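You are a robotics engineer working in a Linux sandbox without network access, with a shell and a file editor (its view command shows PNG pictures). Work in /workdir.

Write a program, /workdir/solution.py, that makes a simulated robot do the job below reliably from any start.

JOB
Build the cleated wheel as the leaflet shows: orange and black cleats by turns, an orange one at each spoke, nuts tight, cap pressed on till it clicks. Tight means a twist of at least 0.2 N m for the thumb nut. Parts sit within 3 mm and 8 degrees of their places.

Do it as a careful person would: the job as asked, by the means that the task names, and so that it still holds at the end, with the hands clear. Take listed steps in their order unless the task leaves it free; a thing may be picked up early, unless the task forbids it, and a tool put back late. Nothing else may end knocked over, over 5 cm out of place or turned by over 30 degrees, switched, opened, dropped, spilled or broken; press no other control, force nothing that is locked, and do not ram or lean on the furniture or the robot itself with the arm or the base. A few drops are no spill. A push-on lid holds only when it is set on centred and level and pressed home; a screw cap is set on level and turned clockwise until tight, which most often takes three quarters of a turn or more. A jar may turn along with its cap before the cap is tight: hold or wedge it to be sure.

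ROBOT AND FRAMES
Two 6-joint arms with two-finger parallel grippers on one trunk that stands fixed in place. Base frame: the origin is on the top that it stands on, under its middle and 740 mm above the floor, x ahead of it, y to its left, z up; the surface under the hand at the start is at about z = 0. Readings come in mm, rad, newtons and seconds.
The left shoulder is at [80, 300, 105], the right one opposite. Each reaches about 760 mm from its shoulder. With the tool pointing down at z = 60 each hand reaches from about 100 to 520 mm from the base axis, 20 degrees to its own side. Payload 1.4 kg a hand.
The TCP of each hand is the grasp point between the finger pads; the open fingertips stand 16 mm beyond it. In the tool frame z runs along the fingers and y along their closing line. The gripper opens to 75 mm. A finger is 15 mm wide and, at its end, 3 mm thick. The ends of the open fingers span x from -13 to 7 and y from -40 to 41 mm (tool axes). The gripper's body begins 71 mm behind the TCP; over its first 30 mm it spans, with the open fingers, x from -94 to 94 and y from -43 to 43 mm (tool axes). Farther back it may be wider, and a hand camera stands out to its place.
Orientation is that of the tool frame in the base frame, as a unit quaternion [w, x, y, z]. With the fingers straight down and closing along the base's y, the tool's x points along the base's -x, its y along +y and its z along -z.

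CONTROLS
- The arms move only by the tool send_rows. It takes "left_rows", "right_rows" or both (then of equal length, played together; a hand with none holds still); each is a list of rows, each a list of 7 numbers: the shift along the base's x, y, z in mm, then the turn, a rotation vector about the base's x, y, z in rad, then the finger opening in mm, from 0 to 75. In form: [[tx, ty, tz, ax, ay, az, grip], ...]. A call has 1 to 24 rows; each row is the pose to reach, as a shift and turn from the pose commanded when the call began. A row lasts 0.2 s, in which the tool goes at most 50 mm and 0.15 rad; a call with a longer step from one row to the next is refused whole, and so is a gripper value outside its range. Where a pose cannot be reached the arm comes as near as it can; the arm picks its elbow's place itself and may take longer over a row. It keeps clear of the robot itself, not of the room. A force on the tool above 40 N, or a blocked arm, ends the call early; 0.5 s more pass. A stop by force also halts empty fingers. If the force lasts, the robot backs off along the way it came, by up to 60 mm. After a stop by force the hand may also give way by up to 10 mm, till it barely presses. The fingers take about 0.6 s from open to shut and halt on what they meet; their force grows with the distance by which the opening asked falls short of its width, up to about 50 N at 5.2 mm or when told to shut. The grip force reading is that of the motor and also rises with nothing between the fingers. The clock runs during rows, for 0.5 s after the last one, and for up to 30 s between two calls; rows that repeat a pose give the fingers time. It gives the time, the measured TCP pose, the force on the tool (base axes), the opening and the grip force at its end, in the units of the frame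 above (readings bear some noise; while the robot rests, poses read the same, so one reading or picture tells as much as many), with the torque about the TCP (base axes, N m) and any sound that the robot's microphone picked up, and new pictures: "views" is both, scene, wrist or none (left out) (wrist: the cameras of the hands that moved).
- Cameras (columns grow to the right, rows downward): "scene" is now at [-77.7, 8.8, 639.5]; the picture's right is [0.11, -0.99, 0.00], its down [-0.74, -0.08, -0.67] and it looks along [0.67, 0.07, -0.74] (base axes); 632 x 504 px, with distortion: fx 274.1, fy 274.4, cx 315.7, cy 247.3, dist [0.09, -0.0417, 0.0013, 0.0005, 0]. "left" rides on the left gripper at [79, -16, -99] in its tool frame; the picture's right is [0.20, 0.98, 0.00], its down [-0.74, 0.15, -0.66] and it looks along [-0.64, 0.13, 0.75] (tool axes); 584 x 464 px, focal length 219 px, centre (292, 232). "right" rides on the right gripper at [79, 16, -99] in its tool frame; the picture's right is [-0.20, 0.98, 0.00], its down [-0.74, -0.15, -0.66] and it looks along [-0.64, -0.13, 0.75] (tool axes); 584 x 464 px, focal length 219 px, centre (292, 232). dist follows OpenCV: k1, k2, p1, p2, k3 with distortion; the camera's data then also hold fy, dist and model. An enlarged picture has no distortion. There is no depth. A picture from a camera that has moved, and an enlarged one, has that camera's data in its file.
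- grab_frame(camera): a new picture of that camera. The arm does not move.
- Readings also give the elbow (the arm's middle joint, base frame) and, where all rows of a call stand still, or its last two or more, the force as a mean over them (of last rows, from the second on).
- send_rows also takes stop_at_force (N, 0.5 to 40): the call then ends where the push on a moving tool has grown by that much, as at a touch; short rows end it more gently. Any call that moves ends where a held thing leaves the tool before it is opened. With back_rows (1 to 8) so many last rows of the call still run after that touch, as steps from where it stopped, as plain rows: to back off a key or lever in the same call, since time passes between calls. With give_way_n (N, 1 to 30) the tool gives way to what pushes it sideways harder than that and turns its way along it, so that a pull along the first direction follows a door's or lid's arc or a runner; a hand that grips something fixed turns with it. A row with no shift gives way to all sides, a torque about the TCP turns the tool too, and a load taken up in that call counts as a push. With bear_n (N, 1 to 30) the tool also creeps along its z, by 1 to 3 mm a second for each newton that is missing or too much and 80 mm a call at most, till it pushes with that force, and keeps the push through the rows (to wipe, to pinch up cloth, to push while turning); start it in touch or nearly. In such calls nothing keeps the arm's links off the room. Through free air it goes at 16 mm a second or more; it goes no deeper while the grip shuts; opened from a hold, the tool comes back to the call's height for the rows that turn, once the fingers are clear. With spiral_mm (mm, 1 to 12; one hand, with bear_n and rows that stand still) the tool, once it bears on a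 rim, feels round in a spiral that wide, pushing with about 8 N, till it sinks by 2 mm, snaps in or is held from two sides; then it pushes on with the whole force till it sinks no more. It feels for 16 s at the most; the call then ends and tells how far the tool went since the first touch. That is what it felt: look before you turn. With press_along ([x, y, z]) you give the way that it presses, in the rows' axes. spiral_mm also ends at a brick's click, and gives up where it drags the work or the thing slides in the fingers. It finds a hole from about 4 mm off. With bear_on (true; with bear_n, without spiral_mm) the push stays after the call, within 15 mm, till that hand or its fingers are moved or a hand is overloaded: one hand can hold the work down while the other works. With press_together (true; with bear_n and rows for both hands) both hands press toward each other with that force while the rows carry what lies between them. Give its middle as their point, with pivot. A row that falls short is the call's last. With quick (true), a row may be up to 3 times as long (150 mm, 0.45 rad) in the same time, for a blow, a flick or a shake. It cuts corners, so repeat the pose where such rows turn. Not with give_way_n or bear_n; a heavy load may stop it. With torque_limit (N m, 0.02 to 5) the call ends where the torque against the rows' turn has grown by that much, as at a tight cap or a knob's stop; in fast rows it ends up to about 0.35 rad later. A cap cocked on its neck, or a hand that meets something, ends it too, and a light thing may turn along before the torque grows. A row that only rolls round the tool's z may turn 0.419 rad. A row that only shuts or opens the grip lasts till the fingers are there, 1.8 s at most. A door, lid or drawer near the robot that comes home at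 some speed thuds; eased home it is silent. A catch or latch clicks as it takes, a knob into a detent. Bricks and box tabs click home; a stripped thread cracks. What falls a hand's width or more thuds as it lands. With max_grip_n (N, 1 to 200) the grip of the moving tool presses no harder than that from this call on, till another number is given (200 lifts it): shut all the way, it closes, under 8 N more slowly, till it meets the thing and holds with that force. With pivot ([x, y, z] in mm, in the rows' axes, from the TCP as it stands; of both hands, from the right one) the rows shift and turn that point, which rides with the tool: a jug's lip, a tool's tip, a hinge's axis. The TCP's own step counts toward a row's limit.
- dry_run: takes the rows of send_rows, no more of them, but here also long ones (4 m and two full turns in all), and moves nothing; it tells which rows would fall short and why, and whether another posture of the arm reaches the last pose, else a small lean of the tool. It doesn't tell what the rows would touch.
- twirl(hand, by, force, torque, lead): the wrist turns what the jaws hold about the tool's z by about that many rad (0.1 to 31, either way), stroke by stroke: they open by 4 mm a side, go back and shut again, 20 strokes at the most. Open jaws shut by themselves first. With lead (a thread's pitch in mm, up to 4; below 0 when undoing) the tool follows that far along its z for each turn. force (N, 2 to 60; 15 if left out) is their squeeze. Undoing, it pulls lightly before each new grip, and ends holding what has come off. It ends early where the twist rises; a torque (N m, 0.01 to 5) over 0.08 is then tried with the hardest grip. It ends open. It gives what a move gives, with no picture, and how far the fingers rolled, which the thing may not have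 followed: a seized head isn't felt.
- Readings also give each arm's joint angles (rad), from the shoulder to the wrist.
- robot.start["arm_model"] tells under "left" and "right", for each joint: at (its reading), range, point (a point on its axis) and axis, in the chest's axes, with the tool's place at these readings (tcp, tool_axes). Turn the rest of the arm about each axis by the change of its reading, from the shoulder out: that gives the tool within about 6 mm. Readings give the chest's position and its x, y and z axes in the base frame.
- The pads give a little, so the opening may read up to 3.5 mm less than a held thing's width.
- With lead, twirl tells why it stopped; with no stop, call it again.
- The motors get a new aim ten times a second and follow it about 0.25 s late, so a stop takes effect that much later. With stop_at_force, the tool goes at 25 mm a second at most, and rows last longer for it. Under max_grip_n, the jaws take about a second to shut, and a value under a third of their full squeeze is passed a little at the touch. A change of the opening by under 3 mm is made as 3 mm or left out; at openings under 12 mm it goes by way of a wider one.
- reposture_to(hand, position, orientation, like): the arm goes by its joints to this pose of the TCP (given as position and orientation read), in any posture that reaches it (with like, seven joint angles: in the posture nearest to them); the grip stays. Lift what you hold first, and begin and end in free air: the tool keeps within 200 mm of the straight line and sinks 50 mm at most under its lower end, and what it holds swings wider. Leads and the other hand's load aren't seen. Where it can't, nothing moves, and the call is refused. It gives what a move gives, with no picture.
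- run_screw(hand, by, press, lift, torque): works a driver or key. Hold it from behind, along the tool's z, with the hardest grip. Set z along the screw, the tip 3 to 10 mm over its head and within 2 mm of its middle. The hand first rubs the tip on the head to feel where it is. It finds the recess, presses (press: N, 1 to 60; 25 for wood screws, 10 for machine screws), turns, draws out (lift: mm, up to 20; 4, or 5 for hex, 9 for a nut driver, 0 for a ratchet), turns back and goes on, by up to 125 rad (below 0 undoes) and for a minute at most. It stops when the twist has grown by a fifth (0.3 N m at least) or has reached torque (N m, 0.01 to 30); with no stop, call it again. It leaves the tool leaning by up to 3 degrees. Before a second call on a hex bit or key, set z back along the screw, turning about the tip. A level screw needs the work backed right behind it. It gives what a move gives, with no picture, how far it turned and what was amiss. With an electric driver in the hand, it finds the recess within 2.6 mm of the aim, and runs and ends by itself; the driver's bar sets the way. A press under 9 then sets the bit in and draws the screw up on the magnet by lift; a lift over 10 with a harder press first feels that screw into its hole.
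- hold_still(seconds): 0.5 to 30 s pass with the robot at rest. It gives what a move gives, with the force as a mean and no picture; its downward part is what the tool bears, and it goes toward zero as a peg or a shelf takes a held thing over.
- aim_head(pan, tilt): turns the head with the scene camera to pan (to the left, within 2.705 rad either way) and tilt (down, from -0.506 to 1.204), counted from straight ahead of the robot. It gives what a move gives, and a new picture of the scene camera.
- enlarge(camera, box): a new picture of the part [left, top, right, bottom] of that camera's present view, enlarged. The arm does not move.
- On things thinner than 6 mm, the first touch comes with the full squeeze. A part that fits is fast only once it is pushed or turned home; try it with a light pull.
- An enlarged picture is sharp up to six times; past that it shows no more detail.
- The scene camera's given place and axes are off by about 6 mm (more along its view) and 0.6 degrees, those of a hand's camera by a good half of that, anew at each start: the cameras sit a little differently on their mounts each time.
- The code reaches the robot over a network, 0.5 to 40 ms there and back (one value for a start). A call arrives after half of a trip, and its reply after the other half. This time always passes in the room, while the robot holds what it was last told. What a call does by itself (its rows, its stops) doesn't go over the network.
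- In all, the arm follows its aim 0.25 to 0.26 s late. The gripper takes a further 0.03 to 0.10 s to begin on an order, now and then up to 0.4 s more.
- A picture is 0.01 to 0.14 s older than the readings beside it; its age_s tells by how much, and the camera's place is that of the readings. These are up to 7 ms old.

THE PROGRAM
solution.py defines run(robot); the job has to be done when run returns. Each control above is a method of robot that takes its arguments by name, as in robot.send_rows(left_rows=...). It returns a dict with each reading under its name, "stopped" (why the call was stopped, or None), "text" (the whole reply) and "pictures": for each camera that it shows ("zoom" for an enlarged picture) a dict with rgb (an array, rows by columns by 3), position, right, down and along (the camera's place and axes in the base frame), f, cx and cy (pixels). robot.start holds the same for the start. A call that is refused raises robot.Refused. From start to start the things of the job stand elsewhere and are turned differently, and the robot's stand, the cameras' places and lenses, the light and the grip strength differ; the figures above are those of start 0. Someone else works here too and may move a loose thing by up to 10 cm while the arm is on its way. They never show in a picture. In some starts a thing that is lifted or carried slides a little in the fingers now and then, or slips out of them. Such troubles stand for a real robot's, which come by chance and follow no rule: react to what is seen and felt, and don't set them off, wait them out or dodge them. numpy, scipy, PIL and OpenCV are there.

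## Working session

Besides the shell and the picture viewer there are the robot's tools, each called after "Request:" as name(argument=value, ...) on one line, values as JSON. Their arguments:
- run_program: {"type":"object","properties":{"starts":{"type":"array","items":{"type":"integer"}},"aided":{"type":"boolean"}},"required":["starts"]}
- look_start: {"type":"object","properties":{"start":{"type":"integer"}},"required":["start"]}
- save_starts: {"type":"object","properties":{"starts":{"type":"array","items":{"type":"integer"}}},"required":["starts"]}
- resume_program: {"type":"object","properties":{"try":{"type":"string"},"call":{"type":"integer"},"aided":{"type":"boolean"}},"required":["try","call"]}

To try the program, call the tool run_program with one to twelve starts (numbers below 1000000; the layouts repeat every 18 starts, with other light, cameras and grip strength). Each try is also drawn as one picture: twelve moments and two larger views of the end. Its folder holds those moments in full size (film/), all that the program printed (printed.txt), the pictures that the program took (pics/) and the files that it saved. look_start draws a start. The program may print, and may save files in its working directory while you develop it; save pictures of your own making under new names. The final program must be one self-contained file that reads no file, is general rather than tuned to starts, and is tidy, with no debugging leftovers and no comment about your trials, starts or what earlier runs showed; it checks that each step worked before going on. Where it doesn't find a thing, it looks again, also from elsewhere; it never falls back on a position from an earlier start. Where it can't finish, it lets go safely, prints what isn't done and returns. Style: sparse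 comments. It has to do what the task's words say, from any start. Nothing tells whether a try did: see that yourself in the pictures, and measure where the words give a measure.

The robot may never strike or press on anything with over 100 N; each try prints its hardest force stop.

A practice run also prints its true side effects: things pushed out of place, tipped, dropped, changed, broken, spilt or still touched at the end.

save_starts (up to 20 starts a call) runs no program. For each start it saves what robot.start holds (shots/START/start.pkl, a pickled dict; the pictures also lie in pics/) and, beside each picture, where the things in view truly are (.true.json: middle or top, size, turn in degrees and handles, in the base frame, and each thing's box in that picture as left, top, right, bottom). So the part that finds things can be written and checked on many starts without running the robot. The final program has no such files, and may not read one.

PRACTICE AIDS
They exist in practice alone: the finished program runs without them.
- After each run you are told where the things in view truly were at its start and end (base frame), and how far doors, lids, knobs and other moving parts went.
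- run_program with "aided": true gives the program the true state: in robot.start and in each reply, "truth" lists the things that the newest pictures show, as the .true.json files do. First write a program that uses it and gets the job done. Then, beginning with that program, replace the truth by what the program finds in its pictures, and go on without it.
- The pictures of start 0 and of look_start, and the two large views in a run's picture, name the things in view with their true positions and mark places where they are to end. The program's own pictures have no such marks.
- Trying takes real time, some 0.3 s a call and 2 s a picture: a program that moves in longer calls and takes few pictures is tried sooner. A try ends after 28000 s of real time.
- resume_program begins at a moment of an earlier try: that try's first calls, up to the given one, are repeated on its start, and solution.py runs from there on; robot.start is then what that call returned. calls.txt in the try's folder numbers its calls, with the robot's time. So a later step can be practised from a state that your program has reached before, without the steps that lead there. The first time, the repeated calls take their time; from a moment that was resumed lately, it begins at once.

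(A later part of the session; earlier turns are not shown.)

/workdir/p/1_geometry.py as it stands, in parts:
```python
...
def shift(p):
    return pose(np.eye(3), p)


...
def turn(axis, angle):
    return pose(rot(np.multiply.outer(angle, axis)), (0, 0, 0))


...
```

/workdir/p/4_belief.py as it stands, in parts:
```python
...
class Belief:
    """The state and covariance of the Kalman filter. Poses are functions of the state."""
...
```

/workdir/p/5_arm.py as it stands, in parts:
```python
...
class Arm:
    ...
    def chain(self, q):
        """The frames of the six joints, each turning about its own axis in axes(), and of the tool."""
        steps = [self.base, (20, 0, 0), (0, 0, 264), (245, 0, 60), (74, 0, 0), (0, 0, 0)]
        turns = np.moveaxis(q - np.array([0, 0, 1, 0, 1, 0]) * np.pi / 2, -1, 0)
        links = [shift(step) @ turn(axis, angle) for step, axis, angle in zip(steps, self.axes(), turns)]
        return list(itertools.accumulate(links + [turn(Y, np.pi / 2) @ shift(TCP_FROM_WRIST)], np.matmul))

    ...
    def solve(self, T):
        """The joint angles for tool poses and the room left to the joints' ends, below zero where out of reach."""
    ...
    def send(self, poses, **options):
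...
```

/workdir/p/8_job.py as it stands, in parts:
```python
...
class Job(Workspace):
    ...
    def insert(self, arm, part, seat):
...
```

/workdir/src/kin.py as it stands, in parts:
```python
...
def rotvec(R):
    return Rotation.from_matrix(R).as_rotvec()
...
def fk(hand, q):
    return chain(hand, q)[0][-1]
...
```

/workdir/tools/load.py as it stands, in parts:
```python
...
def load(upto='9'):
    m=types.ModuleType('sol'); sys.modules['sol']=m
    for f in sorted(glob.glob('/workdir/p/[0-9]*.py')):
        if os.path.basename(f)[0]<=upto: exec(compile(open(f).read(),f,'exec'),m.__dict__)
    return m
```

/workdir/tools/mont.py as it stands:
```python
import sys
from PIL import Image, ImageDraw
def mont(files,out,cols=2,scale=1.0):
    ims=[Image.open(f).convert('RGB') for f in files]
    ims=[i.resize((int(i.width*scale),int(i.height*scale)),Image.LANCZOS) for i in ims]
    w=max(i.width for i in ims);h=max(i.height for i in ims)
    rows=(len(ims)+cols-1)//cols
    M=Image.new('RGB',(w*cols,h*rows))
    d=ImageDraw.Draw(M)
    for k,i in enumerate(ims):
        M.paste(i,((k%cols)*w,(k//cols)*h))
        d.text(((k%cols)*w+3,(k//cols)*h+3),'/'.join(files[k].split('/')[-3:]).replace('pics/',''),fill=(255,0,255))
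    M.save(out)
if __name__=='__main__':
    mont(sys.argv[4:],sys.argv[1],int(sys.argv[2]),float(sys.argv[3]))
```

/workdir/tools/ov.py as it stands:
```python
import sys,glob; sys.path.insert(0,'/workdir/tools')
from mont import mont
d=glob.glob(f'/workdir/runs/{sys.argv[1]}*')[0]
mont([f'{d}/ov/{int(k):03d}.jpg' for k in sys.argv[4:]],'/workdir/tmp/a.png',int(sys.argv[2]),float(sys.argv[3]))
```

```bash
cd /workdir; cat runs/011_start0/log.txt | tr -s ' ' | cut -c1-150 | awk '/PECK/{n++} n<1 || !/match|move/' | head -120
```

```text
[81] PLAN orange cleat 1.0522577805360922 right 1 9.999999999999975
[82] move left 2 [268. 364. 294.] err [-3.2 0.6 2.7] [ 2. -16. 2. -1. 11. -0.] F [ 0.8 -0.3 0.4]
[83] move right 1 [ 356. -165. 101.] err [-0.4 1. -0.9] [-0. -1. 7. -6. -7. 3.] F [-0.6 -0.5 0.1]
[84] match#1 right cleat holder sup 0.56 n 451 chi 1.1 [-0.9 -0.6 -1.3 -4.4 1.6 -0.4]
[84] match#2 right cleat holder loose sup 0.56 n 451 chi 0.8 [-0.9 -0.6 -1.3 -3.8 1.5 -0.4]
[85] match#3 right orange cleat sup 0.58 n 137 chi 0.5 [ 0.9 0.1 -0.7 0.6 -1.2 6.5]
[85] match#4 right orange cleat loose sup 0.58 n 137 chi 0.4 [ 0.9 0.1 -0.7 0.6 -1.6 7.4]
[86] move right 3 [ 356. -165. 72.] err [-0.1 -0.6 0.3] [-1. -2. -0. 1. 2. -1.] F [0.4 0.3 0.9]
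[87] match#5 right orange cleat sup 0.60 n 135 chi 1.0 [ 0.9 0.1 -0.7 0.5 -3.1 3.3]
[87] match#6 right orange cleat loose sup 0.60 n 135 chi 0.6 [ 1. 0.1 -0.8 0.3 -3.9 5.7]
[88] move right 3 [ 356. -166. 50.] err [ 0.5 -0.2 1.9] [-3. 1. -8. 9. -4. -3.] F [-0.3 -0.4 0.2]
[89] match#7 right orange cleat sup 0.64 n 134 chi 3.0 [ 0.2 -0.3 -1.6 -1. -0.3 1.6]
[90] grip right (0,) 12.5 50.1
[91] move right 6 [ 357. -166. 112.] err [0.2 0. 2.1] [-0. -3. -5. 4. 0. -1.] F [-0.2 -0.1 0.1]
[92] match#8 right orange cleat sup 0.62 n 128 chi 4.3 [ 0.4 -0.6 -2. -6.3 15.1 -8.8]
[92] match#9 right orange cleat loose sup 0.65 n 128 chi 1.5 [ 0.8 -0.7 -3.1 -5.2 19.9 -10.1]
[95] move right 3 [198. -72. 150.] err [ 1.4 -1.6 -3.1] [ -9. -3. 14. -10. -2. -6.] F [0.9 0.2 0.9]
[96] match#10 right orange cleat sup 0.63 n 127 chi 2.3 [ 0.3 -0.2 -1.1 0.6 7.7 -3.4]
[96] match#11 right orange cleat loose sup 0.67 n 127 chi 1.0 [ 0.8 -0.3 -2.5 -1.9 12.9 -10.5]
[97] match#12 right drum sup 0.59 n 460 chi 2.6 [-2.4 0.5 0.6 -4.3 0.7 -4.9]
[98] match#13 right orange cleat sup 0.61 n 127 chi 1.2 [ 0.2 -0.1 -0.8 0.6 4.7 -1.3]
[98] miss [ 0.52 0.21 59.67 2.46 1.36 -0.95]
[99] move right 1 [200. -73. 142.] err [-0.3 0.2 -1. ] [ 1. -2. 6. -6. -1. 1.] F [ 0. 1.5 -0.2]
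[100] match#14 right drum sup 0.60 n 437 chi 5.3 [ 1.7 -0.6 0. -2.1 -1.7 3.3]
[101] match#15 right orange cleat sup 0.61 n 128 chi 0.9 [ 0.3 -0.1 -0.7 0.7 2.1 -1. ]
[101] miss [-0.68 0.68 52.69 -1.11 1.45 -3.74]
[102] move right 1 [200. -73. 138.] err [-1.1 -0.4 -0.2] [4. 0. 1. 4. 1. 0.] F [0.1 0.6 0. ]
[103] match#16 right drum sup 0.62 n 431 chi 2.3 [ 0.7 -0.2 -0.3 -1.5 -1.3 2.4]
[104] match#17 right orange cleat sup 0.62 n 127 chi 0.6 [ 0.2 -0.1 -0.5 0.1 2. -0.7]
[104] miss [ 0.83 0.8 49.64 5.32 0.82 2.14]
[105] move right 1 [200. -73. 138.] err [0.1 0.5 1. ] [ 2. -1. -2. -1. 3. 2.] F [-0.7 -0.6 -0.4]
[106] match#18 right drum sup 0.61 n 442 chi 1.5 [-0.5 0. 0.2 -1.8 -1. -0.8]
[107] match#19 right orange cleat sup 0.64 n 127 chi 0.7 [ 0.2 0. -0.5 0.4 2.4 -3. ]
[107] miss [ 0.02 -0.8 50.7 -2.47 4.41 -2.4 ]
[108] move right 1 [200. -73. 138.] err [-0. -0.9 -0.8] [ 2. 0. 3. -0. 4. 7.] F [-0.3 1.3 0.3]
[109] match#20 right drum sup 0.62 n 438 chi 0.2 [ 0. -0.1 -0.2 -1.1 -1.1 -0.4]
[110] match#21 right orange cleat sup 0.66 n 127 chi 0.5 [ 0.1 -0.1 -0.4 -2. 1. -2.4]
[110] miss [-0.04 1.12 49.16 2.36 3.17 -6.88]
[111] move right 1 [200. -73. 138.] err [0.1 0.6 0.5] [ 1. 6. -8. 6. 0. 1.] F [-0.1 0.5 -0.1]
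[112] match#22 right drum sup 0.62 n 440 chi 0.7 [ 0.3 -0.1 0.1 -1. -0.9 0.7]
[113] match#23 right orange cleat sup 0.63 n 126 chi 0.5 [ 0.1 0. -0.4 1.4 1.8 -0.4]
[113] miss [-0.07 -0.22 50.3 5.39 -0.14 -1.57]
[114] move right 2 [200. -73. 124.] err [-0.6 -0.2 0.6] [-1. -8. 4. -3. -5. -4.] F [-0.2 -0.5 0.2]
[114] PECK [ 0.74 -0.24 36.63 -8.04 -2.68 2.72]
[115] DOWN [ 0.96 -0.52 19.85 -6.07 -1.35 3.04]
[117] grip right (np.float64(22.5),) 22.6 0.0
[120] SEATED [ -0.41 -0.21 -0.14 0.9 -0.59 -13.35]
[120] CHECKPOINT cleat 120 cpu 4
[120] PLAN orange cleat 0.8356804635065764 right 23 0.0
[129] grip right (0,) 23.5 49.7
[135] miss [ 1.56 -0.09 63.48 -3.76 4.62 -0.48]
[138] miss [ 0.21 -0.24 54.2 -5.89 1.86 -2.39]
[141] miss [-0.32 0.46 49.34 -0.63 3.42 -0.52]
[142] PECK [-0.59 0.63 42.76 2.11 4.33 0.45]
[145] miss [-1.37 0.44 47.77 -4.16 -4.01 2.81]
[148] miss [ 1.62 0.36 49.26 0.5 -6.69 1.69]
[151] miss [-1.78 -0.19 51.49 -0.42 12.72 2.19]
[154] miss [-0.8 0.69 51.48 2.6 2.88 -1.85]
[157] miss [-0.39 -0.5 49.22 -2.39 3.08 1.57]
[160] miss [ 0.04 -0.11 50.3 1.51 -1.87 0.56]
[161] PECK [ 0.27 -0.89 41.99 -5.13 6.96 1.16]
[164] miss [ 0.79 -1.11 49.49 -3.79 3.71 -0.01]
[167] miss [ 1.14 -0.42 49.73 2.32 -5.11 1.21]
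[170] miss [-1.96 1.36 49.34 -4.93 2.01 -1.97]
[173] miss [ 2.13 -0.45 49.33 0.85 -4.78 -1.79]
[176] miss [-1.46 1.77 50.6 -1.57 6.08 -1.03]
[179] miss [ 1.25 -0.4 50.64 2.39 -2.6 -0.19]
[182] miss [-0.34 -0.2 49.78 -1.34 1.91 0.24]
[183] PECK [ 0.38 0.11 41.56 2.76 -1.11 0.3 ]
[186] miss [-0.48 0.86 50.46 -5.76 -2.66 -1.55]
[189] miss [-0.7 -0.31 51.06 4.57 7.52 -0.15]
[192] miss [ 0.96 -1.15 50.04 -3.14 -3.65 -0.43]
[195] miss [-0.19 1.05 49.97 4.37 1.1 2.7 ]
[198] miss [ 0.23 -1.17 49.77 -0.77 -3.05 2.94]
[201] miss [-0.14 0.48 50.69 -1.5 4.84 -0.67]
[202] PECK [ 0.39 -0.2 41.22 1.33 -0.73 -1.01]
[205] miss [ 0.2 -0.79 48.77 -4.07 -4.18 -1.35]
[208] miss [ 0.04 2.64 50.99 9.81 3.78 -1.53]
[211] miss [ 1.9 -2.22 49.85 -4.18 -5.84 -0.4 ]
[214] miss [ 0.11 1.48 50.16 5.08 -1.24 -0.08]
[217] miss [-1.06 -0.98 50.49 -4.89 4.71 -1.83]
[220] miss [ 0.81 -1.35 49.25 -2.78 -5.58 5.52]
[223] miss [-1.42 1.46 50.65 0.51 5.48 -7.54]
[226] miss [ 2.04 -1.08 49.98 3.8 -3.4 5.45]
[228] PECK [-0.82 0.22 41.64 7.39 12.73 3.42]
[231] miss [-0.56 0.49 49.3 -1.58 5.61 -3.14]
[234] miss [ 0.52 0.19 50.19 -0.78 -4. -0.74]
[235] PECK [ 0.28 -2.29 41.63 -0.36 8. 6.33]
[235] Traceback (most recent call last):
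 File "/workdir/tools/dbg.py", line 73, in run
 try: f(Rob(robot))
 ~^^^^^^^^^^^^
 File "solution.py", line 9, in main
 job.install(c,S.Seat(job.drum,S.turn(S.Z,k*np.pi/6)@S.shift((66.1,0,0)),1,54,46,20))
 ~~~~~~~~~~~^^^^^^^^^^^^^^^^^^^^^^^^^^^^^^^^^^^^^^^^^^^^^^^^^^^^^^^^^^^^^^^^^^^^^^^^^
 File "/workdir/p/8_job.py", line 120, in install
 self.insert(arm, part, seat)
 ~~~~~~~~~~~^^^^^^^^^^^^^^^^^
 File "/workdir/p/8_job.py", line 101, in insert
 raise Trouble(f'the {part.shape.name} does not go in')
sol.Trouble: the orange cleat does not go in

[235] cpu 16
```

```bash
cd /workdir && grep -E "^\[(12[0-9]|14[01])\]" runs/011_start0/log.txt | grep match | tr -s ' ' | cut -c1-100; python3 tools/ov.py 011 3 0.9 3 22 23 25 41 42
```

```text
[120] match#27 right orange cleat sup 0.51 n 68 chi 2.4 [ -0.5 -0.2 -0.6 2.2 2.4 -20.3]
[120] match#28 right orange cleat loose sup 0.53 n 68 chi 2.0 [ 0.1 -0.3 -2.3 3.1 0.1 -22.7]
[123] match#29 right cleat holder sup 0.60 n 534 chi 0.3 [-0.3 -0.6 0.3 -1.6 1.4 -0.4]
[123] match#30 right cleat holder loose sup 0.60 n 534 chi 0.2 [-0.3 -0.6 0.3 -1.3 1.5 -0.3]
[124] match#31 right orange cleat sup 0.54 n 163 chi 3.5 [ 0.1 1. -1.4 -3.4 3.5 0.6]
[124] match#32 right orange cleat loose sup 0.54 n 163 chi 3.3 [ 0.1 1. -1.5 -3.1 3.3 0.4]
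[126] match#33 right orange cleat sup 0.58 n 163 chi 1.4 [-0.1 0.5 -0.7 -1.3 3.4 3.2]
[126] match#34 right orange cleat loose sup 0.59 n 163 chi 1.3 [-0.1 0.6 -0.8 -1.2 3.5 4.5]
[128] match#35 right orange cleat sup 0.53 n 157 chi 3.3 [ 0.1 1.1 -0.7 -3.2 2.4 -0.8]
[140] match#44 right drum sup 0.73 n 500 chi 0.4 [-0.3 -0.1 0. -0.9 1.2 -0. ]
[141] match#45 right orange cleat sup 0.60 n 154 chi 0.7 [-0. 0.2 -0.5 -4.6 2.4 1. ]
```

View /workdir/tmp/a.png

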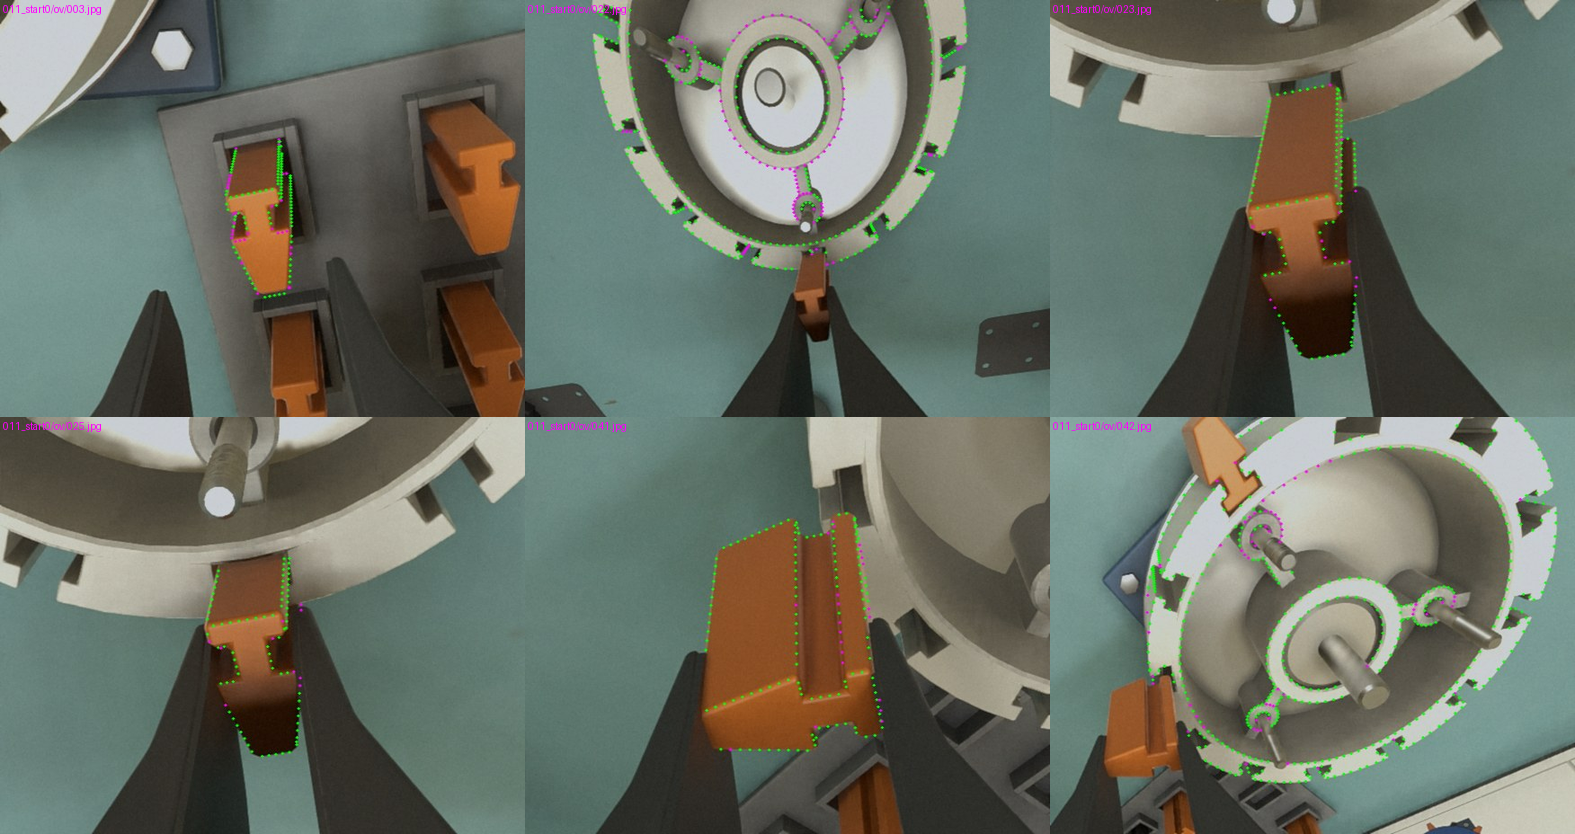

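```bash
cd /workdir && cat > tmp/fr.py <<'E'
import sys,pickle; sys.path.insert(0,'src')
from kin import *
np.set_printoptions(precision=1,suppress=True,linewidth=170)
o=pickle.load(open('runs/008_start0/fr.pkl','rb'))
for tag in ('ramp','ramp2','w30'):
    print(tag); q0=o[tag][0][0]
    for c,q,T,w in o[tag]:
        C=fk('left',c); print((c-q0)*1e3 if tag!='w30' else '',(q-c)*1e3,T[:3,3]-C[:3,3],rotvec(fk('left',q)[:3,:3]@C[:3,:3].T)*1e3)
E
python3 tmp/fr.py | tr -s ' '
```

```text
ramp
[0. 0. 0. 0. 0. 0.] [ 1.9 5.8 -3.8 4.2 -0.1 6. ] [ 0.1 -1.1 -0.4] [0.4 6.4 4. ]
[ 2. 2. -2. 2. 2. 2.] [-0.1 3.8 -1.8 2.2 -2.1 4. ] [ 0.1 -0.8 -0.4] [-1.6 4.8 3.6]
[ 4. 4. -4. 4. 4. 4.] [-2.1 1.8 0.2 0.2 -4.1 2. ] [ 0.2 -0.6 -0.5] [-3.7 3.3 3.3]
[ 6. 6. -6. 6. 6. 6.] [-2.1 -0.2 2.2 -1.8 -2.1 2. ] [ 0.1 0. -0.7] [-2.3 0.8 3.7]
[ 8. 8. -8. 8. 8. 8.] [-2.1 -2.2 4.2 -3.8 -4.1 2. ] [-0.1 -0.3 -0.7] [-4.7 -0.6 3.3]
[ 10. 10. -10. 10. 10. 10.] [-2.1 -4.2 6.2 -5.8 -6.1 0. ] [-0.3 -0.6 -0.6] [-6.8 -2.1 1. ]
[ 12. 12. -12. 12. 12. 12.] [ 0.9 -6.2 8.2 -7.8 -5.1 1. ] [-0.5 -0.9 -0.5] [-6.5 -4.2 -0.9]
[ 14. 14. -14. 14. 14. 14.] [-1.1 -8.2 10.2 -9.8 -7.1 -1. ] [-0.5 -0.6 -0.5] [-8.6 -5.7 -1.2]
[ 16. 16. -16. 16. 16. 16.] [-3.1 -5.2 10.2 -4.8 -9.1 -4. ] [-1.3 -0.1 -1.3] [-7.8 2.4 -2.5]
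[ 18. 18. -18. 18. 18. 18.] [-2.1 -7.2 11.2 -6.8 -7.1 -5. ] [-1.2 -0.2 -1. ] [-6.6 -1. -4.1]
[ 20. 20. -20. 20. 20. 20.] [-4.1 -9.2 13.2 -8.8 -9.1 -7. ] [-1.2 0. -1. ] [-8.7 -2.5 -4.4]
[ 22. 22. -22. 22. 22. 22.] [ -6.1 -11.2 15.2 -10.8 -11.1 -9. ] [-1.1 0.3 -1. ] [-10.8 -3.9 -4.7]
[ 24. 24. -24. 24. 24. 24.] [ -8.1 -13.2 17.2 -12.8 -13.1 -11. ] [-1.1 0.6 -1.1] [-12.9 -5.4 -5. ]
[ 26. 26. -26. 26. 26. 26.] [ -1.1 -9.2 17.2 -14.8 -3.1 -7. ] [-1. 0.3 -2.1] [-3.6 -5.9 -6.3]
[ 28. 28. -28. 28. 28. 28.] [-1.1 -3.2 8.2 -8.8 -3.1 -2. ] [-0.5 0.1 -1.9] [-3.6 -2.8 -1.4]
[ 30. 30. -30. 30. 30. 30.] [ -3.1 -5.2 10.2 -10.8 -5.1 -4. ] [-0.5 0.4 -2. ] [-5.7 -4.3 -1.7]
[ 32. 32. -32. 32. 32. 32.] [ -4.1 -7.2 12.2 -10.8 -7.1 -5. ] [-1. -0. -1.9] [-7.5 -3.7 -2. ]
[ 34. 34. -34. 34. 34. 34.] [ -6.1 -9.2 14.2 -12.8 -9.1 -7. ] [-0.9 0.2 -1.9] [-9.6 -5.1 -2.3]
[ 36. 36. -36. 36. 36. 36.] [ -6.1 -9.2 16.2 -14.8 -11.1 -7. ] [-0.8 0.1 -1.9] [-11.5 -4.5 -2.6]
[ 38. 38. -38. 38. 38. 38.] [-1.1 0.8 4.2 -4.8 -5.1 -7. ] [-0.4 -0.2 -1.5] [-3.6 1.5 -6.6]
ramp2
[0. 0. 0. 0. 0. 0.] [-4.1 -1.2 5.2 -0.3 2.9 1. ] [-1. 1.8 -1.2] [3.7 2.7 5.6]
[ 0.7 0.7 -0.7 -0.2 -0.7 -0.7] [-4.8 -0.9 7.9 -0.1 3.6 1.7] [-1.2 2.1 -1.7] [5.2 5.6 7.1]
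[ 1.4 1.4 -1.4 -0.4 -1.4 -1.4] [-3.5 -1.6 8.6 0.1 4.3 2.4] [-1.4 2.3 -1.7] [5.8 5.6 6.6]
[ 2.1 2.1 -2.1 -0.6 -2.1 -2.1] [-4.2 -2.3 9.3 0.3 5. 3.1] [-1.6 2.6 -1.7] [6.5 5.6 8.1]
[ 2.8 2.8 -2.8 -0.8 -2.8 -2.8] [-0.9 -1. 10. 0.5 5.7 5.8] [-2.2 1.6 -2.1] [7.4 7.6 7.6]
[ 3.5 3.5 -3.5 -1.1 -3.5 -3.5] [-0.6 -1.7 10.7 -2.2 6.4 4.5] [-1.8 1.4 -2.2] [7.4 4.7 6.1]
[ 4.2 4.2 -4.2 -1.3 -4.2 -4.2] [-1.3 -2.4 11.4 -2. 7.1 5.2] [-1.9 1.8 -2.2] [8. 4.7 7.6]
[ 4.9 4.9 -4.9 -1.5 -4.9 -4.9] [-2. -3.1 12.1 -1.8 7.8 5.9] [-2.1 2.1 -2.2] [8.6 4.7 9.1]
[ 5.6 5.6 -5.6 -1.7 -5.6 -5.6] [-2.7 -3.8 9.8 -1.6 3.5 4.6] [-1.9 1.9 -2.1] [3.9 3.3 7.8]
[ 6.3 6.3 -6.3 -1.9 -6.3 -6.3] [-3.4 -2.5 8.5 -1.4 4.2 5.3] [-1.7 1.9 -1.4] [4.5 3.3 9.3]
[ 7. 7. -7. -2.1 -7. -7. ] [-4.1 -3.2 9.2 -1.2 4.9 6. ] [-1.9 2.3 -1.4] [ 5.1 3.3 10.9]
[ 7.7 7.7 -7.7 -2.3 -7.7 -7.7] [-4.8 -1.9 5.9 -1. 5.6 6.7] [-1. 2.1 -1.2] [ 5.1 1.5 12.4]
[ 8.4 8.4 -8.4 -2.5 -8.4 -8.4] [-5.5 -2.6 6.6 -0.8 1.3 -2.6] [-1.1 2.2 -1.1] [2.7 2.6 3.2]
[ 9.1 9.1 -9.1 -2.7 -9.1 -9.1] [-6.2 -3.3 7.3 -0.6 2. -1.9] [-1.3 2.3 -1.1] [3.3 2.6 4.7]
[ 9.8 9.8 -9.8 -2.9 -9.8 -9.8] [-4.9 -4. 8. -0.4 2.7 -1.2] [-1.5 2.4 -1.1] [3.9 2.6 4.2]
[ 10.5 10.5 -10.5 -3.2 -10.5 -10.5] [-3.6 -4.7 8.7 -0.1 3.4 0.5] [-1.7 2.3 -1.1] [4.3 2.6 4.7]
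[ 11.2 11.2 -11.2 -3.4 -11.2 -11.2] [-4.3 -4.4 8.4 0.1 4.1 1.2] [-1.3 2.3 -0.8] [4.9 2.7 6.2]
[ 11.9 11.9 -11.9 -3.6 -11.9 -11.9] [-3. -5.1 9.1 0.3 4.8 1.9] [-1.6 2.3 -0.8] [5.6 2.7 5.7]
[ 12.6 12.6 -12.6 -3.8 -12.6 -12.6] [-2.7 -3.8 7.8 0.5 5.5 2.6] [-1.4 2. -1.2] [6.2 2.7 6.2]
[ 13.3 13.3 -13.3 -4. -13.3 -13.3] [-3.4 -2.5 6.5 0.7 1.2 0.3] [-1.4 1.6 -1. ] [2.6 4.1 3.9]
w30
 [ -3.3 -10.9 -4.1 -3. 8. -2.7] [1.8 1.4 3.5] [ 2.8 -19.6 2. ]
 [ -1.7 -11.1 0.6 -5.3 5.2 -0. ] [1.3 0.9 2.5] [ 0.3 -16.5 2.5]
 [ 0.6 -3.8 -7.3 -4.3 8. -1.3] [2.9 0.8 2.7] [ 3.4 -17. -0.5]
 [-3.9 -4.3 -5.5 -3.5 7.3 -2.7] [3. 1.4 2.3] [ 3.4 -14.9 2.5]
 [ -4.9 0.6 -16.3 -1. 4.8 -7.4] [4.9 1.2 4. ] [ 1. -17.5 -1.6]
 [-6.1 -5.8 -9.5 -3.9 3.5 -4.7] [3.7 1.6 3.8] [ -1.3 -19.4 2.1]
 [-4.8 -4. -2.3 -8.8 4.4 -5. ] [3.3 1.1 1.5] [ 0.7 -15.8 0.6]
 [-1.8 -3.8 -6.3 -4.2 6. -0.9] [2.7 0.7 2.8] [ 1.7 -15.4 1.9]
 [-0.7 -4.8 -8.5 -5.4 5.9 -3.3] [3.7 0.2 3.3] [ 0.7 -19.7 -1.5]
 [-5.5 -8. 0.4 -9.2 6.3 -3.6] [2.7 1.7 2. ] [ 1.8 -18. 3. ]
 [-2.2 -8.9 -2.2 -8.8 5.3 -3.4] [3. 0.8 2.8] [ -0.2 -20.6 -0.3]
 [ -4.2 -2.9 -11. -0.4 5.8 -5.3] [3.5 1.6 3.7] [ 2.2 -15.4 -0. ]
```

```bash
cd /workdir && cat > solution.py <<'E'
import sys; sys.path.insert(0,'/workdir/tools')
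def run(robot):
    import dbg
    from dbg import S,log,np
    from sol import up,shift,turn,X,Y,Z,inv,untwist
    @dbg.guard
    def main(r):
        b=S.Belief(); a=S.Arm(r,b,'right')
        T=shift((330,-300,130))@turn(Y,np.pi)
        a.send([T]*2)
        def rec(tag): 
            A=a.chain(a.q)[-1]; log(tag,(A-a.aim)[:3,3].round(1),(S.rotvec(A[:3,:3]@a.aim[:3,:3].T)*1e3).round(0),((a.q-a.solve(a.aim)[0])*1e3).round(0))
        d=np.array([-1,1,.5])
        for i in range(10):
            a.send([shift(d*k)@T for k in (6,12,12,9,6,4,2,1,0)]); rec('cyc')
        for i in range(10):
            a.send([T]); rec('zero')
        for i in range(3):
            a.send([T]*20); rec('zero20')
        for i in range(24):
            a.send([shift(-d*.2*i)@T]); rec('ramp')
    main(robot)
E
```

```text
(no output)
```

Request:
run_program(starts=[0], aided=true)

```text
start 0: the program ran to its end; ended at 64 s after 48 calls; force stops 0; side effects: none; picture: runs/012_start0/film.png
truly, at the start (base frame, mm): wheel drum middle [252.0, 250.0, 23.0], turned -95.0 degrees; tall cleat middle [355.0, -171.0, 27.0], turned -82.0 degrees; low cleat middle [368.0, -270.0, 27.0], turned -82.0 degrees; tall cleat middle [361.0, -220.0, 27.0], turned -82.0 degrees; low cleat middle [374.0, -319.0, 27.0], turned -82.0 degrees; tall cleat middle [404.0, -164.0, 27.0], turned -82.0 degrees; low cleat middle [417.0, -263.0, 27.0], turned -82.0 degrees; tall cleat middle [411.0, -213.0, 27.0], turned -82.0 degrees; low cleat middle [424.0, -313.0, 27.0], turned -82.0 degrees; tall cleat middle [454.0, -157.0, 27.0], turned -82.0 degrees; low cleat middle [467.0, -256.0, 27.0], turned -82.0 degrees; tall cleat middle [460.0, -207.0, 27.0], turned -82.0 degrees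; low cleat middle [474.0, -306.0, 27.0], turned -82.0 degrees; clamp plate middle [292.0, 446.0, 8.0], turned -114.0 degrees; flanged bearing middle [470.0, 240.0, 11.0], turned -83.0 degrees; thumb nut middle [261.0, -339.0, 13.0], turned -65.0 degrees
truly, at the end (base frame, mm): wheel drum middle [252.0, 250.0, 23.0], turned -95.0 degrees; tall cleat middle [355.0, -171.0, 27.0], turned -82.0 degrees; low cleat middle [368.0, -270.0, 27.0], turned -82.0 degrees; tall cleat middle [361.0, -220.0, 27.0], turned -82.0 degrees; low cleat middle [374.0, -319.0, 27.0], turned -82.0 degrees; tall cleat middle [404.0, -164.0, 27.0], turned -82.0 degrees; low cleat middle [417.0, -263.0, 27.0], turned -82.0 degrees; tall cleat middle [411.0, -213.0, 27.0], turned -82.0 degrees; low cleat middle [424.0, -313.0, 27.0], turned -82.0 degrees; tall cleat middle [454.0, -157.0, 27.0], turned -82.0 degrees; low cleat middle [467.0, -256.0, 27.0], turned -82.0 degrees; tall cleat middle [460.0, -207.0, 27.0], turned -82.0 degrees; low cleat middle [474.0, -306.0, 27.0], turned -82.0 degrees; clamp plate middle [292.0, 446.0, 8.0], turned -114.0 degrees; flanged bearing middle [470.0, 240.0, 11.0], turned -83.0 degrees; thumb nut middle [261.0, -339.0, 13.0], turned -65.0 degrees
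```

```bash
cd /workdir && cat runs/012_start0/log.txt | tr -s ' '
```

```text
[2] cyc [-3.2 2.1 -0. ] [ 4. 8. -4.] [ 4. -5. 7. 6. -4. 8.]
[3] cyc [-2.7 1.6 0.4] [ 4. 6. -4.] [ 3. -4. 5. 6. -4. 7.]
[4] cyc [-2.9 2.5 1.2] [ 4. 3. -5.] [ 5. -8. 5. 6. -4. 10.]
[5] cyc [-3.3 1.2 -1. ] [ 4. 7. -3.] [ 1. -6. 12. 1. -4. 4.]
[6] cyc [-3.6 1.8 0.6] [ 4. 7. -4.] [ 3. -7. 7. 7. -4. 7.]
[7] cyc [-4.4 1.6 0.5] [ 4. 6. -5.] [ 2. -11. 12. 5. -4. 7.]
[8] cyc [-4.4 1.2 0.4] [ 4. 6. -3.] [ 1. -11. 12. 5. -4. 4.]
[9] cyc [-3.1 1.8 0.6] [ 4. 5. -4.] [ 3. -7. 7. 6. -4. 7.]
[10] cyc [-3.5 1.6 0.6] [ 4. 7. -5.] [ 2. -7. 7. 7. -4. 7.]
[11] cyc [-3.7 2.4 -0.8] [ 4. 6. -6.] [ 5. -8. 14. 1. -4. 11.]
[12] zero [-3.7 2.4 -0.8] [ 4. 6. -6.] [ 5. -8. 14. 1. -4. 11.]
[13] zero [-3.7 2.4 -0.8] [ 4. 6. -6.] [ 5. -8. 14. 1. -4. 11.]
[14] zero [-3.7 2.4 -0.8] [ 4. 6. -6.] [ 5. -8. 14. 1. -4. 11.]
[15] zero [-3.7 2.4 -0.8] [ 4. 6. -6.] [ 5. -8. 14. 1. -4. 11.]
[16] zero [-3.7 2.4 -0.8] [ 4. 6. -6.] [ 5. -8. 14. 1. -4. 11.]
[17] zero [-3.7 2.4 -0.8] [ 4. 6. -6.] [ 5. -8. 14. 1. -4. 11.]
[18] zero [-3.7 2.4 -0.8] [ 4. 6. -6.] [ 5. -8. 14. 1. -4. 11.]
[19] zero [-3.7 2.4 -0.8] [ 4. 6. -6.] [ 5. -8. 14. 1. -4. 11.]
[20] zero [-3.7 2.4 -0.8] [ 4. 6. -6.] [ 5. -8. 14. 1. -4. 11.]
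[21] zero [-3.7 2.4 -0.8] [ 4. 6. -6.] [ 5. -8. 14. 1. -4. 11.]
[22] zero20 [-3.7 2.4 -0.8] [ 4. 6. -6.] [ 5. -8. 14. 1. -4. 11.]
[23] zero20 [-3.7 2.4 -0.8] [ 4. 6. -6.] [ 5. -8. 14. 1. -4. 11.]
[24] zero20 [-3.7 2.4 -0.8] [ 4. 6. -6.] [ 5. -8. 14. 1. -4. 11.]
[25] ramp [-3.7 2.4 -0.8] [ 4. 6. -6.] [ 5. -8. 14. 1. -4. 11.]
[26] ramp [-4. 1.4 -0.6] [ 4. 6. -3.] [ 2. -10. 15. 1. -4. 5.]
[27] ramp [-4.2 1.7 -0.6] [ 4. 6. -5.] [ 3. -10. 15. 1. -4. 8.]
[28] ramp [-4.4 1.9 -0.5] [ 4. 6. -5.] [ 3. -11. 16. 1. -4. 8.]
[29] ramp [-3.4 2.1 0.1] [ 4. 3. -5.] [ 4. -10. 12. 2. -4. 9.]
[30] ramp [-3.6 2.3 0.2] [ 4. 3. -5.] [ 5. -11. 12. 2. -4. 10.]
[31] ramp [-3.4 1.8 0.4] [ 4. 3. -3.] [ 3. -10. 11. 3. -4. 6.]
[32] ramp [-3.4 2.1 0.1] [ 4. 4. -3.] [ 4. -9. 11. 3. -4. 7.]
[33] ramp [-3. 2.3 0.7] [ 4. 3. -3.] [ 5. -8. 8. 4. -4. 8.]
[34] ramp [-3.1 2.5 0.3] [ 4. 5. -3.] [ 5. -7. 8. 4. -4. 8.]
[35] ramp [-3.3 2.7 0.4] [ 4. 5. -3.] [ 6. -8. 8. 5. -4. 9.]
[36] ramp [-2.7 2.2 -0.1] [ 4. 5. -4.] [ 4. -5. 8. 3. -4. 8.]
[37] ramp [-2.9 2.3 -0.1] [ 4. 5. -4.] [ 5. -6. 9. 3. -4. 9.]
[38] ramp [-3.5 1.7 0.2] [ 4. 5. -5.] [ 3. -9. 10. 4. -4. 8.]
[39] ramp [-3.7 1.9 0.2] [ 4. 5. -5.] [ 3. -9. 11. 4. -4. 8.]
[40] ramp [-1.9 1. 0.5] [ 4. 1. -6.] [ 0. -6. 5. 2. -4. 6.]
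[41] ramp [-2.2 1.2 0.6] [ 4. 1. -6.] [ 1. -7. 6. 2. -4. 7.]
[42] ramp [-2.4 1.4 0.7] [ 4. 1. -6.] [ 2. -8. 7. 3. -4. 8.]
[43] ramp [-2.6 2. 0.8] [ 4. 1. -4.] [ 4. -9. 7. 3. -4. 8.]
[44] ramp [-2.6 1.8 0.5] [ 4. 3. -6.] [ 3. -7. 7. 4. -4. 9.]
[45] ramp [-2.8 2.1 0.6] [ 4. 3. -6.] [ 4. -8. 7. 4. -4. 10.]
[46] ramp [-3. 1.5 0.6] [ 4. 3. -5.] [ 2. -8. 8. 4. -4. 7.]
[47] ramp [-1.6 1.7 1. ] [ 4. 1. -5.] [ 3. -5. 2. 4. -4. 8.]
[48] ramp [-1.7 0.9 1. ] [ 4. 1. -5.] [ 0. -5. 2. 4. -4. 5.]
[48] cpu 0
```

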